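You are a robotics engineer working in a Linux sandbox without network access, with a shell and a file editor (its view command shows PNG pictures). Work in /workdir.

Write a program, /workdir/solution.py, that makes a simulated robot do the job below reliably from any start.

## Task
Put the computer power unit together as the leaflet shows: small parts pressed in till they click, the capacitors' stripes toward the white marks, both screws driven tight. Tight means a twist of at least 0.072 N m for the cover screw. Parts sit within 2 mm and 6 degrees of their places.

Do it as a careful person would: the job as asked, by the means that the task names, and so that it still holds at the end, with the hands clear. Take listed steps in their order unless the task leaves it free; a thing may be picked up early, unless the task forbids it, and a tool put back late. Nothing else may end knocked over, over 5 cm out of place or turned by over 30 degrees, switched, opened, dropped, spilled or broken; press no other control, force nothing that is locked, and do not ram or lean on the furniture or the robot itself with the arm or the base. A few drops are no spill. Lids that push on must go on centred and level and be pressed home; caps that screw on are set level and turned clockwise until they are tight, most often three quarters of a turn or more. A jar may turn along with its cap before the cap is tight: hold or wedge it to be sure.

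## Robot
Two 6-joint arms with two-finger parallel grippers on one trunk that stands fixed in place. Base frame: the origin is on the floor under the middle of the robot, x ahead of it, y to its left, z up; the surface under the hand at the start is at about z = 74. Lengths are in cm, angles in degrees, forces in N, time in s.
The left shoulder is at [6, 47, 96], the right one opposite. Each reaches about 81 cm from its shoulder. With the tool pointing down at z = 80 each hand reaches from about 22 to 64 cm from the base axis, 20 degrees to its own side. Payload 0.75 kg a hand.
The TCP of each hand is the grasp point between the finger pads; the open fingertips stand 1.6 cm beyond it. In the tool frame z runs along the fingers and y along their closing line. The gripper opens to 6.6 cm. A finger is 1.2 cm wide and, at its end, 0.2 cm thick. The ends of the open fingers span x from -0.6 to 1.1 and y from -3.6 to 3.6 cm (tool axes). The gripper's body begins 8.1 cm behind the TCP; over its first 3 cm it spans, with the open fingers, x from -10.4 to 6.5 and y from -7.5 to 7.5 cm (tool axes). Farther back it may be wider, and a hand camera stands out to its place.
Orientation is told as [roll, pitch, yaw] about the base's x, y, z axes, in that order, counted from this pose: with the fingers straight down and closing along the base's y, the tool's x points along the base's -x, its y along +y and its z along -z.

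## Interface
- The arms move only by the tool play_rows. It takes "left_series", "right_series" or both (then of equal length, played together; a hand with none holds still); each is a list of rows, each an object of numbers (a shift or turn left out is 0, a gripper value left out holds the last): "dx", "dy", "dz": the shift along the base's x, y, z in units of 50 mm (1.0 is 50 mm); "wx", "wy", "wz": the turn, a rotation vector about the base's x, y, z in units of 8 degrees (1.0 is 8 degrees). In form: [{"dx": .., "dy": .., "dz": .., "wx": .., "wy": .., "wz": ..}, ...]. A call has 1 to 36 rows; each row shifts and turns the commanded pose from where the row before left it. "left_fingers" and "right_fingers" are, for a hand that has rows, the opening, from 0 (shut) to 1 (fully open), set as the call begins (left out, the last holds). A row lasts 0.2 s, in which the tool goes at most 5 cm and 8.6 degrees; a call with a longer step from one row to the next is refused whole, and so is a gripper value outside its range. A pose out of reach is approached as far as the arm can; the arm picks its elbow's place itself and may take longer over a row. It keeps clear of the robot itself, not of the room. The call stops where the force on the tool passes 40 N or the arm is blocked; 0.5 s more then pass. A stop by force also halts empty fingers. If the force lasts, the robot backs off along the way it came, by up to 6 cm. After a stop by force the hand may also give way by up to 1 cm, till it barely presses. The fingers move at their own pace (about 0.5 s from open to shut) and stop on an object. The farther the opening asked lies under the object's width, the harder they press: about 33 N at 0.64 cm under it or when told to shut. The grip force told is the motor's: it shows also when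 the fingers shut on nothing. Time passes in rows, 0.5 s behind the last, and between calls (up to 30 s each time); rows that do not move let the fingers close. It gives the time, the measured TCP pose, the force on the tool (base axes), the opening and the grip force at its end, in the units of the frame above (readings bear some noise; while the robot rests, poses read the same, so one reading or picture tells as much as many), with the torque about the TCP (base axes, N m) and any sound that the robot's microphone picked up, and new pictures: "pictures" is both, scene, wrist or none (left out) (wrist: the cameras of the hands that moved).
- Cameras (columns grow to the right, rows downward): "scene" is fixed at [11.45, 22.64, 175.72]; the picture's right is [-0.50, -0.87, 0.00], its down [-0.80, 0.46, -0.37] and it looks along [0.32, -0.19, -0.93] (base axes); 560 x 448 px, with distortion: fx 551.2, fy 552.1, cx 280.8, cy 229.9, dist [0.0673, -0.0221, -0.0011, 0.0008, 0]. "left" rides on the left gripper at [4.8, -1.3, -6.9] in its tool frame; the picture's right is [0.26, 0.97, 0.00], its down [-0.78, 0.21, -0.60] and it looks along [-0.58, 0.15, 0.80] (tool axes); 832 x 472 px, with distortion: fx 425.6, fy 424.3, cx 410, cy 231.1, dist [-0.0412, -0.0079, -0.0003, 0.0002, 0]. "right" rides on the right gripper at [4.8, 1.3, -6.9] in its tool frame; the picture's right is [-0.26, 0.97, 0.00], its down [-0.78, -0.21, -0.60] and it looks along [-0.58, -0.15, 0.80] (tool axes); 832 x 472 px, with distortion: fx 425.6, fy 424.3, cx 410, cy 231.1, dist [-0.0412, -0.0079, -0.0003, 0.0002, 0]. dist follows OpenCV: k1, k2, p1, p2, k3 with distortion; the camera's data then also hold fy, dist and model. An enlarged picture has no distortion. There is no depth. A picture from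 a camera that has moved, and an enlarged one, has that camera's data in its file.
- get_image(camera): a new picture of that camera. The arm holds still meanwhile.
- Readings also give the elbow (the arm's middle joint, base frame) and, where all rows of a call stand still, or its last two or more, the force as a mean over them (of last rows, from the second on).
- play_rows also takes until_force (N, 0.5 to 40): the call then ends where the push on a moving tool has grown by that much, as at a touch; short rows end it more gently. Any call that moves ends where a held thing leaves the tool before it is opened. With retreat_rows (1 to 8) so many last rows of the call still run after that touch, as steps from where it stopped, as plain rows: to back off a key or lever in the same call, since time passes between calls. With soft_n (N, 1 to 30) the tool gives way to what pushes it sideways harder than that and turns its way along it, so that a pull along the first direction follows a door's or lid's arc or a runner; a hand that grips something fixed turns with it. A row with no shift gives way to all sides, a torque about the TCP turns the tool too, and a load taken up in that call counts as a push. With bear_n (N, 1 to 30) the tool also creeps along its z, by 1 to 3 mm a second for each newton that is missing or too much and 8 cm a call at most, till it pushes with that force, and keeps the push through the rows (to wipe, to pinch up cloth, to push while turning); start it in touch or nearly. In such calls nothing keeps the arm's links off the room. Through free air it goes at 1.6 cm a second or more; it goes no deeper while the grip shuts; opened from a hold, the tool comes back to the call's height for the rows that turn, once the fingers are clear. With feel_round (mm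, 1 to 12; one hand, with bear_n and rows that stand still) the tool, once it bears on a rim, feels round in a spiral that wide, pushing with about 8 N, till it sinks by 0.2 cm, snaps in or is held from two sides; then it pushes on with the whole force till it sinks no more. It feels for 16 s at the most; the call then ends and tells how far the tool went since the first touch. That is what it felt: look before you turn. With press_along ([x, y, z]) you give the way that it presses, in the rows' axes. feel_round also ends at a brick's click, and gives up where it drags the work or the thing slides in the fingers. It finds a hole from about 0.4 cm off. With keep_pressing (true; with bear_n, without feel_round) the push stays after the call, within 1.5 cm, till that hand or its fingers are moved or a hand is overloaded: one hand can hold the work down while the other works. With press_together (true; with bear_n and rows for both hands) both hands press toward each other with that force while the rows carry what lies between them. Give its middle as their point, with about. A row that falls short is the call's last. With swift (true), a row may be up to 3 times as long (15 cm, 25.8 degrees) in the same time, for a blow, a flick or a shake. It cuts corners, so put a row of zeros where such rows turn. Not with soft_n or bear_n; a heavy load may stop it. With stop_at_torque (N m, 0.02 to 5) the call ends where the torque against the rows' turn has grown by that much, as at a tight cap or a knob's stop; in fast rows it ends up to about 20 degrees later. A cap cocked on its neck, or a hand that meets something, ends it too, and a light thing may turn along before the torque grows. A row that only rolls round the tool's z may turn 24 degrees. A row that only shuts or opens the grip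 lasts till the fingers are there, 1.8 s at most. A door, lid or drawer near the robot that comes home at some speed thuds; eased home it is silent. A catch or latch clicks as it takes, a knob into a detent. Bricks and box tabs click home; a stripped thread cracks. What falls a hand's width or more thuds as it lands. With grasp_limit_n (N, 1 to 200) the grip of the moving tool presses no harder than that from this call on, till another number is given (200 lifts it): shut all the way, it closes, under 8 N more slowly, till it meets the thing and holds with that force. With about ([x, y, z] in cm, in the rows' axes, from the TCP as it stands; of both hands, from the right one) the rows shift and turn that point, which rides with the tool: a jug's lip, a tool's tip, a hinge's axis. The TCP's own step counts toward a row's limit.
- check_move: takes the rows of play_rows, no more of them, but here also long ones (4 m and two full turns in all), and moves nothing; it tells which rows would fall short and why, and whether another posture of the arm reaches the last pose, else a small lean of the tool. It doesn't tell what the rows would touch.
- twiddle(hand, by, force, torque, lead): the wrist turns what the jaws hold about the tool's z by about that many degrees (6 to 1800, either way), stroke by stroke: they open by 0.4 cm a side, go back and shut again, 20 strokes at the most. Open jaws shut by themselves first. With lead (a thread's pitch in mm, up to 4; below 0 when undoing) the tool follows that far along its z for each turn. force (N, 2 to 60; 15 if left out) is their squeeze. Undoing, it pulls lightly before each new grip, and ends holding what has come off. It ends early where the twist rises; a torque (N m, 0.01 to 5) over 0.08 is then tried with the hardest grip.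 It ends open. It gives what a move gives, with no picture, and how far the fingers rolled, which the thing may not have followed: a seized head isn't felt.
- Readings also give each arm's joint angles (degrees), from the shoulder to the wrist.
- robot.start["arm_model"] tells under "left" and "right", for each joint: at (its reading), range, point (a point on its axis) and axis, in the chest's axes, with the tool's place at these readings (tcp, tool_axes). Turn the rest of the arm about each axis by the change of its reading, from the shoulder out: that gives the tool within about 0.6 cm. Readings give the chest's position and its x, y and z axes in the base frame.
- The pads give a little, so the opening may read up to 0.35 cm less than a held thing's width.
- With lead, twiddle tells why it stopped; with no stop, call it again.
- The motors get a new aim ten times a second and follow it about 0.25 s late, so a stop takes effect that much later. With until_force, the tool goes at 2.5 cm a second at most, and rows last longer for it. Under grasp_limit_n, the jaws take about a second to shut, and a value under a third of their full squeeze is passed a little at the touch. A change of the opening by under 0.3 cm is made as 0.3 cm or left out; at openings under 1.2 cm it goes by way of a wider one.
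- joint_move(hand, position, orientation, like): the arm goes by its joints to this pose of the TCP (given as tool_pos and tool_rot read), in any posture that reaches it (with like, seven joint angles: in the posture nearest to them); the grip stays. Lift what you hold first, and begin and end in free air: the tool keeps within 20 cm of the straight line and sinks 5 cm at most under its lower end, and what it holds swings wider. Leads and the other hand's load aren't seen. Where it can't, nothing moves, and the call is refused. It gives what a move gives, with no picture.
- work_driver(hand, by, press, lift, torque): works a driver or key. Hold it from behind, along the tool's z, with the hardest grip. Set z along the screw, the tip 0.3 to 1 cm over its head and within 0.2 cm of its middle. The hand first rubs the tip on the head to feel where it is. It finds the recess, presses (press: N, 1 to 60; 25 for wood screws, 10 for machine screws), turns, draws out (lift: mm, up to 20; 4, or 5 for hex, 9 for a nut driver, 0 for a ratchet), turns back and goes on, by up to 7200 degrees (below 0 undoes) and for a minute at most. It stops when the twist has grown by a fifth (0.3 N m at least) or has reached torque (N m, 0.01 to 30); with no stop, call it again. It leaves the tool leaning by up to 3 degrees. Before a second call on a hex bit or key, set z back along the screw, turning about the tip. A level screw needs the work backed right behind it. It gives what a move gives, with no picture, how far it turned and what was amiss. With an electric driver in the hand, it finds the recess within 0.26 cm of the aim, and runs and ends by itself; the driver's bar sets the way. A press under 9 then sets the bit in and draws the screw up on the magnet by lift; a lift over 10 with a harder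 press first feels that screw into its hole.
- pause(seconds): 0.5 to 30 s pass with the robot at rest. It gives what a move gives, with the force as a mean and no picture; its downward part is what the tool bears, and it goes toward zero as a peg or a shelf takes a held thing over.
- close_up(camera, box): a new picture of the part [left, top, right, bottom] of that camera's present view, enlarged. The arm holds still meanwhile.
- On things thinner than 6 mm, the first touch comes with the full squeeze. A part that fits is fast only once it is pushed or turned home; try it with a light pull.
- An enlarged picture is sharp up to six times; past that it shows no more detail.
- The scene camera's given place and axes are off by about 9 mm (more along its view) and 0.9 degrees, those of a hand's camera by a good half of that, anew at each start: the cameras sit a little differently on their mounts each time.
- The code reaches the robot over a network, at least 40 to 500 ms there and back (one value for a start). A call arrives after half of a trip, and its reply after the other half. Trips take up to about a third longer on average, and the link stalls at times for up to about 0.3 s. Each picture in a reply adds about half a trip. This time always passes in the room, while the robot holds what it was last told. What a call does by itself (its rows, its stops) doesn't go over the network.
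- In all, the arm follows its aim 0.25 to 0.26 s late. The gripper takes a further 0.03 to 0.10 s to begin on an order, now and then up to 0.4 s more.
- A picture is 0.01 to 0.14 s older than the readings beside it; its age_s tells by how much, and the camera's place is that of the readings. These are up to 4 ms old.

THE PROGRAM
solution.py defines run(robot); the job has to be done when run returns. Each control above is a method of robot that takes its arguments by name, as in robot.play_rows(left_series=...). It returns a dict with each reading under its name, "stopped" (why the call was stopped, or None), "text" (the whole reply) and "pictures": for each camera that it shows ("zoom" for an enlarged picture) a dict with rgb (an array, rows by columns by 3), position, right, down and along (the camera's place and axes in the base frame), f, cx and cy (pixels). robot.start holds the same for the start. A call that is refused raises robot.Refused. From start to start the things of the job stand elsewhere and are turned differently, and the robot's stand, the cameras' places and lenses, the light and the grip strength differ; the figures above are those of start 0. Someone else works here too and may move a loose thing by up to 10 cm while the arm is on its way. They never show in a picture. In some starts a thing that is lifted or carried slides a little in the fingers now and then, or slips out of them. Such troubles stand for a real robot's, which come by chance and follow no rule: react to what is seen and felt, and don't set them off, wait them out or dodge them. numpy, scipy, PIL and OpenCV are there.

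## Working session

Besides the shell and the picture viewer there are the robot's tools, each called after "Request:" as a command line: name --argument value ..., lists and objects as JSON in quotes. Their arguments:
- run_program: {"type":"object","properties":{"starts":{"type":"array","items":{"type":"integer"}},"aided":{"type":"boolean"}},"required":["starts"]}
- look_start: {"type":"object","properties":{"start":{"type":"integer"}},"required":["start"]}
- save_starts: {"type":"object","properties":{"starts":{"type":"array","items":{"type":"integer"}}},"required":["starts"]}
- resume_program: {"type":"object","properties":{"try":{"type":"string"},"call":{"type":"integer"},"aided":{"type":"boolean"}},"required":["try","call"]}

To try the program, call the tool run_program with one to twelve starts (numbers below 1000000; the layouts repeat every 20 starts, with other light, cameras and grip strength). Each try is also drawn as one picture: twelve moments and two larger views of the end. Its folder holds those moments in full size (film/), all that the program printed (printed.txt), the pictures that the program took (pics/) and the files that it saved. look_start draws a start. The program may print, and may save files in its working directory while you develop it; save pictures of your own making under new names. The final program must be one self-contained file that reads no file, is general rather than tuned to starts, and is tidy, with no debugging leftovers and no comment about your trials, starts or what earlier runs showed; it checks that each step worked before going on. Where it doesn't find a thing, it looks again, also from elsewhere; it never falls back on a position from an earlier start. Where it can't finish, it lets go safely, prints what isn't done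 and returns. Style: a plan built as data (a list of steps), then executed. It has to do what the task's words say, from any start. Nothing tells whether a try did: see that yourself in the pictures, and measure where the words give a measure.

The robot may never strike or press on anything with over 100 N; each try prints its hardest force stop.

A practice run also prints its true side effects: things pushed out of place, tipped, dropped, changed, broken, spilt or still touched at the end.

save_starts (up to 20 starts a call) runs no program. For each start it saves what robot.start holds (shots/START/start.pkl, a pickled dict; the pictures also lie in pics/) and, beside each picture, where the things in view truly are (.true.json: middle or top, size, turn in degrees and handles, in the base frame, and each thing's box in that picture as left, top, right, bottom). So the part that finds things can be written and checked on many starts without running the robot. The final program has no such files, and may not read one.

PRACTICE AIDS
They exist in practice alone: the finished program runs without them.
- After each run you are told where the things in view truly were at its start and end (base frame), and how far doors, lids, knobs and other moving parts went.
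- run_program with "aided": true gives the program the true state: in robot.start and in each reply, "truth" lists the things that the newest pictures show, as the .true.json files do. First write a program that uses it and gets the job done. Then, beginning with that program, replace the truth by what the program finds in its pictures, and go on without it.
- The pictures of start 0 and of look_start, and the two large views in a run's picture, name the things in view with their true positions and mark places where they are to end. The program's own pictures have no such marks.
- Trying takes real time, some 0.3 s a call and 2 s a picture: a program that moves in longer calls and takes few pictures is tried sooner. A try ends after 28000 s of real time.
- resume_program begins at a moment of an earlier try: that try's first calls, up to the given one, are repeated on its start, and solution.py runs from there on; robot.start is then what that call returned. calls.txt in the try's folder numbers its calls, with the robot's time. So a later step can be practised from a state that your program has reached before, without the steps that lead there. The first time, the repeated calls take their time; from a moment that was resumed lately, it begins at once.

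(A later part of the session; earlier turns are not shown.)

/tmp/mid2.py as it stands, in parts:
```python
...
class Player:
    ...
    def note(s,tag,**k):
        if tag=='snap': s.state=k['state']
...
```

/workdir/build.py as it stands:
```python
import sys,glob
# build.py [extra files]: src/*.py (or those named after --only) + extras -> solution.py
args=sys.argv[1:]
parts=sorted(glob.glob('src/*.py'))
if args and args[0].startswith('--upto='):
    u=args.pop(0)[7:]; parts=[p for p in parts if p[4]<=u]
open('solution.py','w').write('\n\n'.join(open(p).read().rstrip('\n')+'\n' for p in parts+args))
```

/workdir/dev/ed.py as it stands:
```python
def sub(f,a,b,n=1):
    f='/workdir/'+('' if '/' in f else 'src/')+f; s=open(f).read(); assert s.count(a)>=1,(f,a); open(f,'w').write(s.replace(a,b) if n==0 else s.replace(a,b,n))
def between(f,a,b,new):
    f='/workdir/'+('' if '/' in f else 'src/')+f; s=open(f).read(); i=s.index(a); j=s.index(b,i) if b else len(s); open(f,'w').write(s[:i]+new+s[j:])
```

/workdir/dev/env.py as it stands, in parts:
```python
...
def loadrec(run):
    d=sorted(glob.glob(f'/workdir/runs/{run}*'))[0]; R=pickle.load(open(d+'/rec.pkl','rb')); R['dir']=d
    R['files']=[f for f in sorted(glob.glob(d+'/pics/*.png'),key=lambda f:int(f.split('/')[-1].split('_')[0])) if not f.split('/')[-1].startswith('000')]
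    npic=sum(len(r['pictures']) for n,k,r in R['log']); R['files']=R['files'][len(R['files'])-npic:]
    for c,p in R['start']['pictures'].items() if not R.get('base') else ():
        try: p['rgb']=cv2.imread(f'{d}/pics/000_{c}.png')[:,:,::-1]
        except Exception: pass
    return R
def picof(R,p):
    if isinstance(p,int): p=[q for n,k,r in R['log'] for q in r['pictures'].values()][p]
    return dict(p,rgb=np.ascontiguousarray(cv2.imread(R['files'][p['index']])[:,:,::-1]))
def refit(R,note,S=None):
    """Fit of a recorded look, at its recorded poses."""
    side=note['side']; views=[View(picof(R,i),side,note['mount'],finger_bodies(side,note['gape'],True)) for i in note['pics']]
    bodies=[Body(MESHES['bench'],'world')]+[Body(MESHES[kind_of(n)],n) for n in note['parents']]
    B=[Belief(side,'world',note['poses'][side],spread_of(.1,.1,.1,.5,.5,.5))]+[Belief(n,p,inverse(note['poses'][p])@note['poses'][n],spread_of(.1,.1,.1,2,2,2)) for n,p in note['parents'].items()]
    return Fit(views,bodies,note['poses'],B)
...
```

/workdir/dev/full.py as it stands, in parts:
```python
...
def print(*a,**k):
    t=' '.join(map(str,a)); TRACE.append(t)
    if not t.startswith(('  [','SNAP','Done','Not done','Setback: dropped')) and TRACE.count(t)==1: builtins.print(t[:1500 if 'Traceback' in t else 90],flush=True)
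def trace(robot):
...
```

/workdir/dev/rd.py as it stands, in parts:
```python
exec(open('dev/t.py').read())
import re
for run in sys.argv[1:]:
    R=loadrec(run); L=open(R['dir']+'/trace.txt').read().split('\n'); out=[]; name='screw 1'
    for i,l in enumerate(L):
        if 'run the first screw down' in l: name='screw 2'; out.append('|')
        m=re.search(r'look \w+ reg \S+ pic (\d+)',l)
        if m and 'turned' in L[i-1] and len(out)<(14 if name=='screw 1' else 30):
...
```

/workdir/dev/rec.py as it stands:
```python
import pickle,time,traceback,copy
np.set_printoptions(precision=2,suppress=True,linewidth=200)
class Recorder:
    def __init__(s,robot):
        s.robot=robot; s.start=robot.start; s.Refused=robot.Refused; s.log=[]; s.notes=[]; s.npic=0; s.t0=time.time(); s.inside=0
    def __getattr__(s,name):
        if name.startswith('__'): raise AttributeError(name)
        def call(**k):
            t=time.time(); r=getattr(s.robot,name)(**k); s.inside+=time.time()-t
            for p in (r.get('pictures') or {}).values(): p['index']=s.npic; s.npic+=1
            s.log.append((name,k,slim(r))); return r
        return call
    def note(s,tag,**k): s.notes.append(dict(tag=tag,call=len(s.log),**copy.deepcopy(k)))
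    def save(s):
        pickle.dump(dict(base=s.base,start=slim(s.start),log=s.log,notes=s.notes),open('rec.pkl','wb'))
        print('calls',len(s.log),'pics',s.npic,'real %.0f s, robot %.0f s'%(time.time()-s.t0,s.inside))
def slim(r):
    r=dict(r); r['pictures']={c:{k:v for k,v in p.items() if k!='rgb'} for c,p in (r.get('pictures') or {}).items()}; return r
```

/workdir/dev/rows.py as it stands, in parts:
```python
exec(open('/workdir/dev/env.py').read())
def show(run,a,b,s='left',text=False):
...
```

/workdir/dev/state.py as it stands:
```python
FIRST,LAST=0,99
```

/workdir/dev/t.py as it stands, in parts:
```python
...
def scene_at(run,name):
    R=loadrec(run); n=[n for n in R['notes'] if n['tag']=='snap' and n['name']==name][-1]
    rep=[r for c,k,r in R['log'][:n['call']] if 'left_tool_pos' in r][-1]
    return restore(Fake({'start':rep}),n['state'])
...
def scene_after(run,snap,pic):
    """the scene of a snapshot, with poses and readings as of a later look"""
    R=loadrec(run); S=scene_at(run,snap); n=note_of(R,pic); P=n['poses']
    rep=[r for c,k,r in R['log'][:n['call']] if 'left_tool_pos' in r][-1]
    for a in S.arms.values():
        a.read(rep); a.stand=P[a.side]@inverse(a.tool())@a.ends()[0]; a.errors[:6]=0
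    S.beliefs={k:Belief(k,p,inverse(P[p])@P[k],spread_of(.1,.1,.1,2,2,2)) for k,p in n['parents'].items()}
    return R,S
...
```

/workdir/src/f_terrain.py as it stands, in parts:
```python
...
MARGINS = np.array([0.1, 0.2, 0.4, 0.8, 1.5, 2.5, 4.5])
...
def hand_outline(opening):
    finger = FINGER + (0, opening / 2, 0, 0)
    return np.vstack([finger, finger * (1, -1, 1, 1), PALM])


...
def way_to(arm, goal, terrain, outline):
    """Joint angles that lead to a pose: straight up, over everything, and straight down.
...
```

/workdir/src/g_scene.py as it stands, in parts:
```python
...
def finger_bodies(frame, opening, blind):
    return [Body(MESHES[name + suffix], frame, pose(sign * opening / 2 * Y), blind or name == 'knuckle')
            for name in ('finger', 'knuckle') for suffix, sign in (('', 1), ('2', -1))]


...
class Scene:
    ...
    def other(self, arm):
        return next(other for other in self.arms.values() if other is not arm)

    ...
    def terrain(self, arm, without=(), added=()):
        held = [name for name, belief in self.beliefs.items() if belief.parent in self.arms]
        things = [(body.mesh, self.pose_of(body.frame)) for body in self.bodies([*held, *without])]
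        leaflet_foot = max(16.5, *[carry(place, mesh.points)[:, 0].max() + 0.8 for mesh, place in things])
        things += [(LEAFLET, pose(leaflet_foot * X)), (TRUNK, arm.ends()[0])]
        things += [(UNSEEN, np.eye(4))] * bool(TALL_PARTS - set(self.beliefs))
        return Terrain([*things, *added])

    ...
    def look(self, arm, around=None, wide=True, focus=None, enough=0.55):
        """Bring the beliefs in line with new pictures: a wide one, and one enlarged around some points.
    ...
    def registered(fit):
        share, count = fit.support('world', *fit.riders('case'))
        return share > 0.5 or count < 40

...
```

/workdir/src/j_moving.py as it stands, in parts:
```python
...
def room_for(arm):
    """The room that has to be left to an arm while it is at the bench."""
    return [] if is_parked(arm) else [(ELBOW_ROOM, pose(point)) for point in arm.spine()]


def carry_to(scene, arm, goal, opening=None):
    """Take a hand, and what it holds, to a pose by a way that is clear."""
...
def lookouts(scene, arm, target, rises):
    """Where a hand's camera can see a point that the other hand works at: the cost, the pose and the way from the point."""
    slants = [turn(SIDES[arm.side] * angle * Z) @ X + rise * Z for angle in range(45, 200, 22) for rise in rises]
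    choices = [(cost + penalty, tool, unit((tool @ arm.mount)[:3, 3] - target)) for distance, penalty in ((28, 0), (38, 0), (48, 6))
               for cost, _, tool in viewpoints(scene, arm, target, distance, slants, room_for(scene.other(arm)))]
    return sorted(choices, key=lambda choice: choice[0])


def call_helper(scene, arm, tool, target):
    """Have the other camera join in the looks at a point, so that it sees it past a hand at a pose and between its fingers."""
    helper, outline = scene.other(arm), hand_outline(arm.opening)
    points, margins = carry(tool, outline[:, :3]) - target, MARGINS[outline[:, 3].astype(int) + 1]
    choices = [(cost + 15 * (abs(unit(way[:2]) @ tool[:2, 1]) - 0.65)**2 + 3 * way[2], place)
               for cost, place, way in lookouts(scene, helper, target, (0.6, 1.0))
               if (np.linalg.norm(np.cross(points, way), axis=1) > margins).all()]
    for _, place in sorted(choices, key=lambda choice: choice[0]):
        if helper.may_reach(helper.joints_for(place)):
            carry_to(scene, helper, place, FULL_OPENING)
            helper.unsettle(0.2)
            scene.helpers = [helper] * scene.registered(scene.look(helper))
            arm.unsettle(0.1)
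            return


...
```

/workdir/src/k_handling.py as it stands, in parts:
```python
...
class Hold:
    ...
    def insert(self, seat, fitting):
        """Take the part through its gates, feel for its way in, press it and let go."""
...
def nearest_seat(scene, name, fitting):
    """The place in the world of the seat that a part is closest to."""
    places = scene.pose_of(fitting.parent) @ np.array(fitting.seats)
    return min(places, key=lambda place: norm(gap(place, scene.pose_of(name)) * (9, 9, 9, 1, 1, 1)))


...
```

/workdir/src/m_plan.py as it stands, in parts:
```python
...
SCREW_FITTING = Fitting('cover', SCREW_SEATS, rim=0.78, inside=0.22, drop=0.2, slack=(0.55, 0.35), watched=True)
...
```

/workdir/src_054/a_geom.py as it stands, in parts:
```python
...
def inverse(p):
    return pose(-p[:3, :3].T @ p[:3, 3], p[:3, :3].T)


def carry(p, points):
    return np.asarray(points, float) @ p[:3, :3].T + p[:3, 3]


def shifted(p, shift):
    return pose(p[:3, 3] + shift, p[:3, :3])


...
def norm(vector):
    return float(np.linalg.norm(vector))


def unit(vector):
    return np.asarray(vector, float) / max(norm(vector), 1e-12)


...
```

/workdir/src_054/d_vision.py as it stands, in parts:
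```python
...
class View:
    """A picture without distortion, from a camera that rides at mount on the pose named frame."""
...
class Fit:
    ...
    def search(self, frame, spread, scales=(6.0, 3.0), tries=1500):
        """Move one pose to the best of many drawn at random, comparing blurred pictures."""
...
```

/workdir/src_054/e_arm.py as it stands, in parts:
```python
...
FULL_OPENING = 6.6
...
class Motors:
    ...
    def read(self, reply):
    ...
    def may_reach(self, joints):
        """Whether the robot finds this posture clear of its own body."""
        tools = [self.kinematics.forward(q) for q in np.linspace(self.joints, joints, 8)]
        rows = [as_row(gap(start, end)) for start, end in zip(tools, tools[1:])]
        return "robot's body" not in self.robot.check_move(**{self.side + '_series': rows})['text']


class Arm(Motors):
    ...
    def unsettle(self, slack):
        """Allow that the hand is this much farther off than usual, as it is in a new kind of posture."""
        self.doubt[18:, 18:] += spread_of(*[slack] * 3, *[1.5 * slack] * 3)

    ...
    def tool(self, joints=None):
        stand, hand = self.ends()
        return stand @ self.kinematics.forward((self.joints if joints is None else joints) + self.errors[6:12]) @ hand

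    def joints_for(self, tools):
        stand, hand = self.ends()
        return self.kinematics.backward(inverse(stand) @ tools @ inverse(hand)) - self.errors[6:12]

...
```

```bash
cd /workdir && export OMP_NUM_THREADS=1 OPENBLAS_NUM_THREADS=1 && python3 - <<'E'
import sys; sys.path.insert(0,'dev')
from ed import *
sub('j_moving.py',"""    for _, place in sorted(choices, key=lambda choice: choice[0]):
        if helper.may_reach(helper.joints_for(place)):
            carry_to(scene, helper, place, FULL_OPENING)
            helper.unsettle(0.2)
            scene.helpers = [helper] * scene.registered(scene.look(helper))
            arm.unsettle(0.1)
            return
""","""    for _, place in sorted(choices, key=lambda choice: choice[0])[:12]:
        if helper.may_reach(helper.joints_for(place)):
            with contextlib.suppress(Trouble):
                carry_to(scene, helper, place, FULL_OPENING)
                helper.unsettle(0.2)
                scene.helpers = [helper] * int(scene.registered(scene.look(helper)))
                arm.unsettle(0.1)
                return
""")
sub('dev/env.py',"""    side=note['side']; views=[View(picof(R,i),side,note['mount'],finger_bodies(side,note['gape'],True)) for i in note['pics']]""",
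"""    side=note['side']; eyes=note.get('eyes') or [(side,note['mount'])]*len(note['pics'])
    views=[View(picof(R,i),*e,[b for s,g in note.get('gapes',{side:note['gape']}).items() for b in finger_bodies(s,g,True)]) for i,e in zip(note['pics'],eyes)]""")
sub('dev/mk.py',"""        n=[n for n in R['notes'] if n['tag']=='snap' and n['name']==name][-1]
        base=R.get('base',0)+n['call']; first=int(name[1:])+1 if name[1:].isdigit() else 0""",
"""        name,*f=name.split(':'); n=[n for n in R['notes'] if n['tag']=='snap' and n['name']==name][-1]
        base=R.get('base',0)+n['call']; first=int(f[0]) if f else int(name[1:])+1 if name[1:].isdigit() else 0""")
E
cat > dev/helper.py <<'E'
exec(open('dev/t.py').read())
import re
for run in sys.argv[1:]:
    R=loadrec(run); L=open(R['dir']+'/trace.txt').read().split('\n')
    for i,l in enumerate(L):
        m=re.search(r'PLAN (screw \d) (\w+) .*final True',l)
        if not m: continue
        x=next((x for x in L[i:i+30] if 'rwz' in x.replace('lwz','rwz') and 'ray' in x),None)
        if not x: continue
        pic=int(re.search(r'pic (\d+)',x).group(1)); _,S=scene_after(run,'s10',pic); name=m.group(1); arm=S.arms[m.group(2)]; helper=S.other(arm)
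        place=nearest_seat(S,name,SCREW_FITTING); tool=shifted(place,.78*Z)@inverse(S.beliefs[name].mean); target=place[:3,3]+.78*Z
        outline=hand_outline(arm.opening); t=time.time()
        points, margins = carry(tool, outline[:, :3]) - target, MARGINS[outline[:, 3].astype(int) + 1]
        LO=lookouts(S, helper, target, (0.6, 1.0))
        C = sorted([(cost + 15 * (abs(unit(way[:2]) @ tool[:2, 1]) - 0.65)**2 + 3 * way[2], place,way,cost) for cost, place, way in LO
               if (np.linalg.norm(np.cross(points, way), axis=1) > margins).all()],key=lambda c:c[0])
        s='%s %s %s %d/%d '%(run[4:],name[-1],arm.side[0],len(C),len(LO))
        if C:
            c=C[0]; w=way_to(helper,c[1],S.terrain(helper,added=room_for(arm)),hand_outline(6.6))
            s+='cost %.1f %.1f way %s y %.2f dist %.0f q %s path %s'%(c[0],c[3],c[2],abs(unit(c[2][:2])@tool[:2,1]),norm((c[1]@helper.mount)[:3,3]-target),np.round(helper.joints_for(c[1])),w is not None and len(w))
        print(s,'%.0fs'%(time.time()-t),flush=True)
E
(python3 dev/helper.py 054_start93 054_start96 054_start94 054_start95 054_start98 054_start99 > /tmp/a.txt 2>&1 &  python3 dev/helper.py 054_start100 054_start101 054_start102 054_start103 054_start104 053_start88 053_start89 > /tmp/b.txt 2>&1; wait); cat /tmp/a.txt /tmp/b.txt
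```

```text
start93 1 r 190/192 cost 2.6 1.1 way [0.   0.9  0.44] y 0.53 dist 38 q [ 21.  15.  94.  36.  68. -95.] path 17 0s
start93 2 r 189/192 cost 2.3 0.9 way [-0.58  0.69  0.44] y 0.64 dist 38 q [ 66. -48. 151.  -8.  41.   7.] path 28 0s
start93 2 r 125/192 cost 2.6 0.9 way [-0.58  0.69  0.44] y 0.80 dist 38 q [ 66. -48. 151.  -8.  41.   7.] path 28 0s
start96 1 r 159/192 cost 2.4 1.1 way [0.07 0.9  0.43] y 0.67 dist 38 q [ 15.  15.  94.  37.  71. -97.] path 17 0s
start96 2 r 135/192 cost 2.3 1.0 way [0.29 0.85 0.43] y 0.66 dist 38 q [   0.   17.   92.   30.   93. -109.] path 18 0s
start94 1 l 191/192 cost 2.4 0.9 way [-0.04 -0.88  0.48] y 0.69 dist 38 q [ 13.   3. 109.  43.  73. -85.] path 13 0s
start94 2 r 149/192 cost 2.4 0.9 way [-0.04  0.89  0.45] y 0.76 dist 38 q [  -8.  -16.  131.   35.   81. -105.] path 14 0s
start95 1 l 192/192 cost 2.5 1.2 way [-0.04 -0.91  0.41] y 0.68 dist 28 q [ 36.  22.  95.  38.  60. -69.] path 23 0s
start95 2 r 92/176 cost 3.0 0.9 way [-0.25  0.82  0.51] y 0.84 dist 38 q [ 27.   5. 103.  36.  54. -70.] path 14 0s
start98 1 r 190/192 cost 2.4 0.8 way [-0.63  0.6   0.49] y 0.54 dist 38 q [ 46.  -0. 113.  20.  32. -13.] path 20 0s
start98 2 r 181/192 cost 2.4 0.9 way [-0.33  0.81  0.48] y 0.61 dist 38 q [ 11. -14. 127.  38.  59. -87.] path 12 0s
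start99 1 l 192/192 cost 2.4 0.9 way [-0.31 -0.81  0.49] y 0.61 dist 38 q [ 41. -10. 123.  32.  42. -61.] path 18 0s
start99 2 r 182/192 cost 2.5 0.8 way [-0.48  0.7   0.53] y 0.75 dist 38 q [ 49.  -1. 107.  -2.  49. -25.] path 22 0s
start100 1 r 172/192 cost 2.6 1.1 way [-0.04  0.9   0.43] y 0.53 dist 38 q [ 12.  22.  85.  38.  79. -81.] path 20 0s
start100 2 r 122/192 cost 2.4 1.1 way [0.27 0.86 0.43] y 0.69 dist 38 q [  -0.   26.   78.   30.   99. -105.] path 22 0s
start101 1 l 145/192 cost 2.7 1.3 way [ 0.1  -0.9   0.43] y 0.58 dist 38 q [ 43.   6. 108.  41.  48. -92.] path 19 0s
start101 2 l 191/192 cost 2.5 0.9 way [-0.34 -0.81  0.49] y 0.58 dist 38 q [ 35. -14. 128.  40.  47. -51.] path 16 0s
start102 1 l 189/192 cost 2.5 1.1 way [-0.58 -0.69  0.44] y 0.57 dist 38 q [ 78. -19. 133. -18.  33.  36.] path 33 0s
start102 2 r 61/128 cost 2.4 1.1 way [-0.04  0.9   0.44] y 0.67 dist 38 q [ 22.  16.  94.  38.  71. -76.] path 18 0s
start102 2 l 190/192 cost 2.2 0.9 way [-0.64 -0.63  0.44] y 0.67 dist 38 q [ 38. -32. 144.  29.  37. -20.] path 18 0s
start103 1 r 190/192 cost 2.5 1.1 way [-0.78  0.44  0.45] y 0.70 dist 38 q [ 70.   3. 111. -30.  39.  48.] path 29 0s
start103 2 r 115/192 cost 2.9 1.3 way [-0.52  0.76  0.39] y 0.81 dist 38 q [ 38. -36. 151.  21.  32. -52.] path 17 0s
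start104 1 r 187/192 cost 2.6 1.2 way [-0.75  0.48  0.45] y 0.67 dist 28 q [ 60.   9. 112. -27.  28.  36.] path 26 0s
start104 2 r 186/192 cost 2.3 0.9 way [-0.34  0.83  0.45] y 0.60 dist 38 q [ -4. -21. 136.  39.  70. -88.] path 12 0s
start88 1 l 192/192 cost 2.5 1.2 way [-0.03 -0.9   0.43] y 0.69 dist 28 q [ 33.  28.  84.  41.  60. -69.] path 23 0s
start88 2 r 192/192 cost 2.7 1.0 way [-0.24  0.8   0.55] y 0.71 dist 38 q [ 32.  13.  88.  15.  57. -75.] path 17 0s
start89 1 r 160/192 cost 2.8 1.5 way [-0.9   0.09  0.43] y 0.61 dist 38 q [ 77.  24.  82. -41.  56.  87.] path 32 0s
start89 2 r 165/192 cost 2.4 1.0 way [-0.07  0.9   0.43] y 0.57 dist 38 q [  4.  11. 100.  35.  81. -94.] path 16 0s
start89 2 l 182/192 cost 2.6 1.0 way [-0.16 -0.82  0.54] y 0.66 dist 38 q [ 36.  -1. 105.  20.  50. -64.] path 16 0s
```

```bash
cd /workdir && ls && wc -l src/*.py && cat dev/mk.py && ls runs | tail -15
```

```text
build.py
dev
lv.py
mont.py
pics
runs
shots
solution.py
src
src_039
src_043
src_044
src_045
src_046
src_049
src_053
src_054
src_ctx6
start0
tab.py
v
   131 src/a_geom.py
   109 src/b_mesh.py
   178 src/c_models.py
   366 src/d_vision.py
   190 src/e_arm.py
   158 src/f_terrain.py
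   203 src/g_scene.py
   296 src/h_search.py
   186 src/i_grasp.py
   317 src/j_moving.py
   455 src/k_handling.py
   285 src/l_screws.py
    70 src/m_plan.py
  2944 total
"""mk.py [RUN SNAP] [last]: traced build of solution.py; with RUN and SNAP (sK) it resumes after that plan step."""
import sys,pickle,glob,base64,zlib,subprocess
a=sys.argv[1:]; text=''; first=0; x=[p for p in a if p.endswith('.py')]; a=[p for p in a if p not in x]
if len(a)>=2:
    run,name=a[:2]; a=a[2:]
    R=pickle.load(open(sorted(glob.glob(f'/workdir/runs/{run}*'))[0]+'/rec.pkl','rb'))
    if name[0]=='m':
        call,first=map(int,name[1:].split(':')); base=call
        n=dict(state=pickle.load(open(sorted(glob.glob(f'/workdir/runs/{run}*'))[0]+f'/mid{call}.pkl','rb')))
    else:
        name,*f=name.split(':'); n=[n for n in R['notes'] if n['tag']=='snap' and n['name']==name][-1]
        base=R.get('base',0)+n['call']; first=int(f[0]) if f else int(name[1:])+1 if name[1:].isdigit() else 0
    text='import base64,zlib\nSTATE=pickle.loads(zlib.decompress(base64.b64decode(%r)))\nRecorder.base=%d\n'%(base64.b64encode(zlib.compress(pickle.dumps(n['state']))),base)
    print('resume at call',base)
open('/workdir/dev/state.py','w').write(text+'FIRST,LAST=%d,%d\n'%(first,int(a[0]) if a else 99))
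subprocess.run(['python3','build.py','dev/rec.py','dev/hooks.py','dev/state.py','dev/full.py',*x],cwd='/workdir')
053_start89
053_start91
053_start92
054_start100
054_start101
054_start102
054_start103
054_start104
054_start93
054_start94
054_start95
054_start96
054_start97
054_start98
054_start99
```

```bash
cd /workdir && cat src/m_plan.py src/l_screws.py
```

```text
# ---------------------------------------------------------------- the plan


def spun(position, count):
    """Seats at one position, turned in so many even steps."""
    return [pose(position, turn(360 * k / count * Z)) for k in range(count)]


SCREWS = ['screw 1', 'screw 2']
SCREW_SEATS = [seat for sign in (1, -1) for seat in spun((sign * SCREW_HOLE[0], sign * SCREW_HOLE[1], COVER_TOP - 0.72), 24)]
SCREW_FITTING = Fitting('cover', SCREW_SEATS, rim=0.78, inside=0.22, drop=0.2, slack=(0.55, 0.35), watched=True)
BOARD_GATES = [(0, -0.5, 8.6), (0, -0.5, 6.2), (0, 0.45, 4.8), (0, 0.3, 2.5)]

PLAN = [
    ('look the bench over', get_bearings),
    ('have the screws within reach', persist, free_up, SCREWS),
    ('set the supply board on its pegs', persist, install, 'board',
     Fitting('case', spun(BOARD_SEAT, 1), rim=0.95, inside=0.5, gates=BOARD_GATES, force=15, slack=(0.4, 0.45))),
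    ('press in the fuse', persist, install, 'fuse',
     Fitting('board', spun((*FUSE_CLIPS, 1.07), 1), rim=0.65, inside=0.52, force=30, snaps=True)),
    ('press in the choke', persist, install, 'choke',
     Fitting('board', spun((*CHOKE_SOCKET, 0.08), 2), rim=0.55, inside=0.25, force=54, top=(0, 0, 3.31), snaps=True)),
    ('press in the control card', persist, install, 'card',
     Fitting('board', spun((*CARD_SLOT, 0.15), 1), rim=0.56, inside=0.36, force=42, top=(0, 0, 4.63), snaps=True)),
    ('press in the first capacitor', persist, install, 'capacitor 1',
     Fitting('board', spun((*RINGS[1], 0.08), 1), rim=0.42, inside=0.3, force=42, top=(0, 0, 4.0), snaps=True)),
    ('press in the second capacitor', persist, install, 'capacitor 2',
     Fitting('board', spun((*RINGS[0], 0.08), 1), rim=0.42, inside=0.3, force=42, top=(0, 0, 4.0), snaps=True)),
    ('slide in the fan', persist, install, 'fan',
     Fitting('case', spun((*FAN_SLOT, 0.25), 1), rim=4.8, inside=3.5, gates=[(0, 0.45, 8.7)], drop=1.6, force=20, top=(0, 0, 8.02),
             slack=(0.38, 0.8))),
    ('have the screws within reach still', persist, free_up, SCREWS),
    ('put on the cover', persist, install, 'cover',
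     Fitting('case', spun(COVER_SEAT, 2), rim=0.8, inside=0.6, gates=[(0, 0, 8.3)], force=10, slack=(0.45, 0.45))),
    ('set the first screw in its hole and run it down', persist, screw_in, 'screw 1', SCREW_FITTING),
    ('set the second screw in its hole and run it down', persist, screw_in, 'screw 2', SCREW_FITTING),
    ('drive the first screw tight', tighten, 'screw 1'),
    ('drive the second screw tight', tighten, 'screw 2'),
    ('put the driver back', persist, hands_empty),
]


def abandon_part(scene):
    if scene.hold:
        scene.hold.abandon()


def leave(scene):
    """Get the hands empty and clear of the work."""
    for step, *arguments in [(persist, hands_empty), (abandon_part,)] + [(park, arm) for arm in scene.arms.values()]:
        try:
            step(scene, *arguments)
        except Exception as trouble:
            print(f'Trouble in clearing the hands: {trouble}.')


def carry_out(scene, steps):
    for number, (title, step, *arguments) in enumerate(steps):
        try:
            step(scene, *arguments)
        except Exception as trouble:
            print(f'Could not {title}: {trouble}.')
            print('Not done:', '; '.join(step[0] for step in steps[number:]) + '.')
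            break
        print(f'Done: {title}.')
    leave(scene)


def run(robot):
    carry_out(Scene(robot), PLAN)
# ---------------------------------------------------------------- screws
# The fingertips run a screw down, which takes many turns; the driver then tightens it. Both work
# in clockwise strokes about the screw's axis, with the hand leaning where the screw is far away.

HEADINGS = np.arange(0, 360, 5)
SPINS = np.array([pose(rotation=turn(angle * Z)) for angle in HEADINGS])
COVER_TOP, SHANK, HEAD_TOP, PITCH, FREE_RUN = 7.76, 1.18, 1.56, 0.07, 2300
TUBE_MOUTH, HANDLE_HEIGHT, HANDLE_WIDTH, DRIVER_LEAN = 7.54, 16.3, 3.3, 55
DRIVING_FORCE, TIGHT_TWIST = 10, 0.25
Stroke = namedtuple('Stroke', 'cost first span')


def about(centre, angle, hold):
    """The tool pose that a hold has on an upright axis through centre, at a heading."""
    return pose(centre, turn(angle * Z)) @ hold


def heading_costs(arm, terrain, centre, hold, opening, lift=1.0):
    """How awkward a hold is at each of the headings. A joint that whirls is hard to steer."""
    tools = pose(centre) @ SPINS @ hold
    joints, cost = arm.joints_for(tools), stance_costs(arm, terrain, tools, opening, lift)
    with np.errstate(invalid='ignore'):
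        jump = np.abs(joints - np.roll(joints, 1, 0)).max(1)
        return np.where(jump < 20, cost + (jump / 12)**2, np.inf)


def best_stroke(costs, spans, haste):
    """The stroke that best weighs an easy way and an easy start against a long span."""
    strokes = []
    for span in spans:
        total = np.mean([np.roll(costs, k) for k in range(span // 5 + 1)], 0) + 1.5 * costs + haste / span
        strokes.append(Stroke(total.min(), HEADINGS[np.argmin(total)], span))
    return min(strokes)


def swing(arm, centre, hold, start, end, point=None, force=0.0):
    """Turn a hold about an upright axis from one heading to another, bearing down with a point of the hand if told."""
    angles = np.linspace(start, end, int(abs(end - start) / 6) + 2)[1:]
    path = arm.joints_for(np.array([about(centre, angle, hold) for angle in angles]))
    return arm.follow(path, force > 0, np.array([bearing(arm, point, -force * Z, joints) for joints in path]) if force else None)


def hole_of(scene, name):
    """The cover's hole that a screw stands in, in the cover's axes."""
    return np.sign(scene.beliefs[name].mean[0, 3] * SCREW_HOLE[0]) * np.array([*SCREW_HOLE, 0])


def reckon_screw(scene, name, turned):
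    """Believe a screw to stand in its hole, as deep as that many degrees have taken it."""
    height = COVER_TOP - SHANK + max(FREE_RUN - turned, 0) / 360 * PITCH
    scene.put(name, 'cover', scene.pose_of('cover') @ pose(hole_of(scene, name) + height * Z), (0.03, 0.03, 0.05, 0.5, 0.5, 0.5))


def finger_hold(lean):
    """The tool pose for pinching a head on the z axis with the fingertips on z = 0, and the point that pinches."""
    rotation, pinch = tool_rotation(0, lean), FINGERTIP + lean / 70 * X
    rise = (0.5 - abs(lean) / 70) * abs(math.sin(math.radians(lean)))
    return pose(rise * Z - rotation @ pinch, rotation), pinch


def run_down(scene, name):
    """Turn a screw in with the fingertips till it is finger-tight; they slip on it from then on."""
    def centre(height):
        return carry(scene.pose_of('cover'), hole_of(scene, name) + (COVER_TOP + height) * Z)

    def offer(arm, terrain, lean):
        stroke = best_stroke(heading_costs(arm, terrain, centre(0.5), finger_hold(lean)[0], 2.2), range(50, 171, 20), 300)
        return stroke.cost + (lean / 30)**2, stroke, arm, lean

    terrains = [(arm, scene.terrain(arm, [name])) for arm in scene.arms.values()]
    offers = [offer(arm, terrain, lean) for arm, terrain in terrains for lean in (0, 15, -15, 25, -25, 35, -35)]
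    cost, (_, first, span), arm, lean = min(offers, key=lambda entry: entry[0])
    if np.isinf(cost):
        raise Trouble(f'no hand can turn the {name}')
    (hold, pinch), turned, misses = finger_hold(lean), 0.0, 0
    travel(scene, arm, about(centre(2.5), first, hold), 2.2)
    while turned < 1.15 * FREE_RUN:
        reckon_screw(scene, name, turned)
        scene.look(arm, scene.outline_of(name, 1.0), not turned)
        trim(arm, about(centre(0.3), first, hold), pinch, 0.08, 0.25)
        lower(arm, about(centre(-0.2), first, hold), pinch, 2)
        arm.set_opening(0.0, 4)
        gained = 0.0
        if 0.6 < arm.opening < 1.0:
            swing(arm, centre(-0.05), hold, first, first - span, pinch, 2.0)
            gained = span + tip_error(arm, about(centre(0), first - span, hold), pinch)[5]
        arm.set_opening(2.2, 3)
        swing(arm, centre(0.6), hold, first - gained, first)
        turned, misses = turned + max(gained - 5, 0), 0 if gained > 20 else misses + 1
        if misses > 5:
            glide(arm, about(centre(3.0), first, hold))
            scene.forget(name)
            raise Trouble(f'the fingers get no grip on the {name}')
    reckon_screw(scene, name, turned)
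    scene.loosen(name, spread_of(0, 0, 0.25, 0, 0, 0))
    scene.look(arm, scene.outline_of(name, 1.0), False)
    proud = scene.beliefs[name].mean[2, 3] - (COVER_TOP - SHANK)
    glide(arm, about(centre(3.0), first, hold))
    reckon_screw(scene, name, turned)
    if proud > 0.24:
        raise Trouble(f'the {name} has not gone down')
    return True


def screw_in(scene, name, fitting):
    """Bring a screw a move closer to its hole; once it stands there, run it down. Tells whether it is down."""
    return install(scene, name, fitting) and run_down(scene, name)


class Driver(Hold):
    """The screwdriver, held aslant in the right hand. The left hand's camera watches its tip."""

    def __init__(self, scene, angle):
        """Take the driver from its tube, at a heading that is a given one to within quarter turns, or at any."""
        arm, handle = scene.arms['right'], HANDLE_HEIGHT * Z
        scene.loosen('driver', spread_of(0.2, 0.2, 0.05, 1.5, 1.5, 0))
        if go_and_see(scene, [arm], carry(scene.pose_of('driver'), handle), 24, [Z - Y, Z - X]):
            scene.look(arm, scene.outline_of('driver', 2.0), True, 'driver')
        hold, place = pose(handle, tool_rotation(0, DRIVER_LEAN)) @ pose(-0.2 * X), scene.pose_of('driver')
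        costs = heading_costs(arm, scene.terrain(arm), place[:3, 3], hold, 5.0, TUBE_MOUTH + 4)
        if angle is not None:
            costs += (wrapped(4 * (HEADINGS - angle)) / 8)**2
        self.helper, self.taken_at = scene.arms['left'], HEADINGS[np.argmin(costs)]
        tool = about((0, 0, 0), self.taken_at - heading(place[:3, 0]), hold)
        super().__init__(scene, arm, 'driver', Grasp(tool, handle, tool[:3, 1], HANDLE_WIDTH, HANDLE_WIDTH, 0))
        if not self.pick():
            touch_down(arm, shifted(arm.tool(), -3.0 * Z), self.pinch)
            self.let_go('world')
            scene.put('driver', 'world', self.rest, HELD_READY['driver'][1])
            raise Trouble('the driver has slid in the fingers')

    def grips(self):
        return HANDLE_WIDTH - 1.2 < self.arm.opening < HANDLE_WIDTH + 0.25

    def tip(self):
        return self.in_hand()[:3, 3]

    def hold(self):
        """The tool pose that stands the driver upright on the origin."""
        up = self.in_hand()[:3, 2]
        across = unit(Y - up * up[1])
        rotation = np.array([np.cross(across, up), across, up])
        return pose(-rotation @ self.tip(), rotation)

    def look(self, target, shift, wide=False):
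        """Look at the tip and a target under it, allowing that the driver has shifted so much in the hand."""
        scene, arm = self.scene, self.arm
        arm.crept(arm.read, scene.robot.pause(seconds=0.5))
        if not self.grips():
            raise Trouble('the driver has slipped')
        scene.loosen('driver', self.doubt(self.in_hand(), shift) + spread_of(0.03, 0.03, 0.03, 0.1, 0.1, 0.1))
        around = np.vstack([target + corners(*[(-1.5, 1.5)] * 3), scene.pose_of('driver')[:3, 3] + 3 * Z])
        share, count = scene.look(self.helper, around, wide, 'driver', 1.0 if wide else 0.55).support('driver')
        if share < 0.45 and count > 10:
            raise Trouble('the driver has turned in the fingers')

    def watch(self, target):
        """Bring the helper's camera to see the tip over a target from two sides in turn."""
        scene, helper = self.scene, self.helper
        choices = lookouts(scene, helper, target, (0.7, 1.2))
        pairs = [(choices[j][0] + choices[k][0] + 40 * max(choices[j][2] @ choices[k][2] - 0.8, 0), k, j)
                 for j, k in itertools.combinations_with_replacement(range(len(choices)), 2)]
        lengthwise = np.r_[0.4 * self.in_hand()[:3, 2], 0, 0, 0]
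        scene.loosen('driver', spread_of(0.2, 0.2, 0.2, 0.5, 0.5, 0.1) + np.outer(lengthwise, lengthwise))
        for shift, k in zip((0.7, 0.0), min(pairs, default=())[1:]):
            carry_to(scene, helper, choices[k][1], FULL_OPENING)
            helper.unsettle(0.2)
            self.look(target, shift, True)

    def seat(self, head, angle):
        """Lower the tip into the recess of the head that head() locates, and press on it."""
        def goal(height):
            return about(head() + height * Z, angle, self.hold())

        for _ in range(6):
            for height in (0.35, 0.15):
                trim(self.arm, goal(height), self.tip(), 0.07, 0.2)
                self.look(head(), 0.03)
            lower(self.arm, goal(-0.45), self.tip())
            self.look(head(), 0.1)
            miss = self.scene.pose_of('driver')[:3, 3] - head()
            if norm(miss[:2]) < 0.15 and -0.45 < miss[2] < 0.05:
                self.arm.follow([self.arm.joints] * 3, True, np.array([bearing(self.arm, self.tip(), -DRIVING_FORCE * Z)] * 3))
                self.look(head(), 0.3)
                return
            glide(self.arm, goal(0.8))
            self.look(head(), 0.15)
        raise Trouble('the driver does not find the recess')

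    def twists(self, centre, first, span, force):
        """Turn clockwise in small steps, as far as the arm reaches; yields each heading and the twist read there."""
        hold = self.hold()
        for angle in range(first - 5, first - span - 1, -5):
            if not self.arm.joints_for(about(centre, angle, hold))[2] > UPPER_ARM_BEND + 8:
                return
            swing(self.arm, centre, hold, angle + 5, angle, self.tip(), force)
            yield angle, self.arm.reply['right_moment'][2]

    def stroke(self, head):
        """Drive a screw by one stroke; returns whether it came tight, and how far the hand turned.

        The joints' friction shows in the twist, so the stroke is first made in free air.
        """
        scene, arm = self.scene, self.arm
        costs = heading_costs(arm, scene.terrain(arm), head() + 0.5 * Z, self.hold(), HANDLE_WIDTH)
        cost, first, span = best_stroke(costs, range(30, 131, 10), 400)
        if np.isinf(cost):
            raise Trouble('the driver does not reach the screw')
        travel(scene, arm, about(head() + 1.5 * Z, first, self.hold()))
        idle = dict(self.twists(head() + 1.5 * Z, first, span, 0.0))
        swing(arm, head() + 1.5 * Z, self.hold(), min(idle, default=first), first)
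        self.watch(head())
        self.seat(head, first)
        park(scene, self.helper)
        tight, angle, before = False, first, 0.0
        for angle, twist in self.twists(head() - 0.3 * Z, first, first - min(idle, default=first), DRIVING_FORCE):
            twist -= max(idle[angle], np.median(list(idle.values())))
            tight, before = min(twist, before + 0.1) > TIGHT_TWIST, twist
            if tight:
                break
        swing(arm, head() - 0.3 * Z, self.hold(), angle, angle + 10, self.tip(), 3.0)
        self.draw_out(angle + 10)
        return tight, first - angle

    def draw_out(self, angle):
        """Lift the bit out of the recess, turning it to and fro under a growing pull if it sticks."""
        arm, start = self.arm, self.scene.pose_of('driver')[:3, 3]
        for count in range(8):
            arm.ease()
            goal = about(start + (0.9 + 0.4 * count) * Z, angle - 4 * (count % 2), self.hold())
            arm.follow(straight(arm, arm.tool(), goal, 0.3), True)
            if self.scene.pose_of('driver')[2, 3] > start[2] + 0.6:
                glide(arm, shifted(arm.tool(), 1.2 * Z))
                return
        raise Trouble('the bit does not come out of the screw')

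    def put_aside(self):
        """Stand the driver in its tube, turned as it was. If it has slipped out, it is looked for there."""
        scene, arm, stand = self.scene, self.arm, np.array([*DRIVER_STAND, 0])
        if self.has_lost():
            scene.put('driver', 'world', self.rest, HELD_READY['driver'][1])
            return

        def goal(height):
            return about(stand + height * Z, self.taken_at, self.hold())

        travel(scene, arm, goal(TUBE_MOUTH + 1.5))
        self.watch(stand + TUBE_MOUTH * Z)
        for _ in range(4):
            trim(arm, goal(TUBE_MOUTH + 0.6), self.tip(), 0.1)
            lower(arm, goal(TUBE_MOUTH - 0.9), self.tip())
            self.look(stand + TUBE_MOUTH * Z, 0.1)
            miss = scene.pose_of('driver')[:3, 3] - stand
            if norm(miss[:2]) < 0.6 and miss[2] < TUBE_MOUTH - 0.4:
                break
            glide(arm, goal(TUBE_MOUTH + 1.0))
            self.look(stand + TUBE_MOUTH * Z, 0.3)
        else:
            raise Trouble('the driver does not find its tube')
        park(scene, self.helper)
        glide(arm, goal(0.7))
        lower(arm, goal(-0.1), self.tip())
        self.let_go('world')
        glide(arm, shifted(arm.tool(), 4.0 * Z))


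def tighten(scene, name):
    """Drive a screw till its twist rises.

    The bit takes the cross only every quarter turn. Where a stroke is shorter than that, the driver
    is taken anew, so that the next stroke goes on where the last one ended.
    """
    angle = None

    def attempt(scene):
        nonlocal angle
        driver = scene.hold or Driver(scene, angle)
        for _ in range(4):
            tight, span = driver.stroke(lambda: carry(scene.pose_of(name), HEAD_TOP * Z))
            if tight or span < 100:
                break
        angle = driver.taken_at + span - 10
        return tight

    persist(scene, attempt)
```

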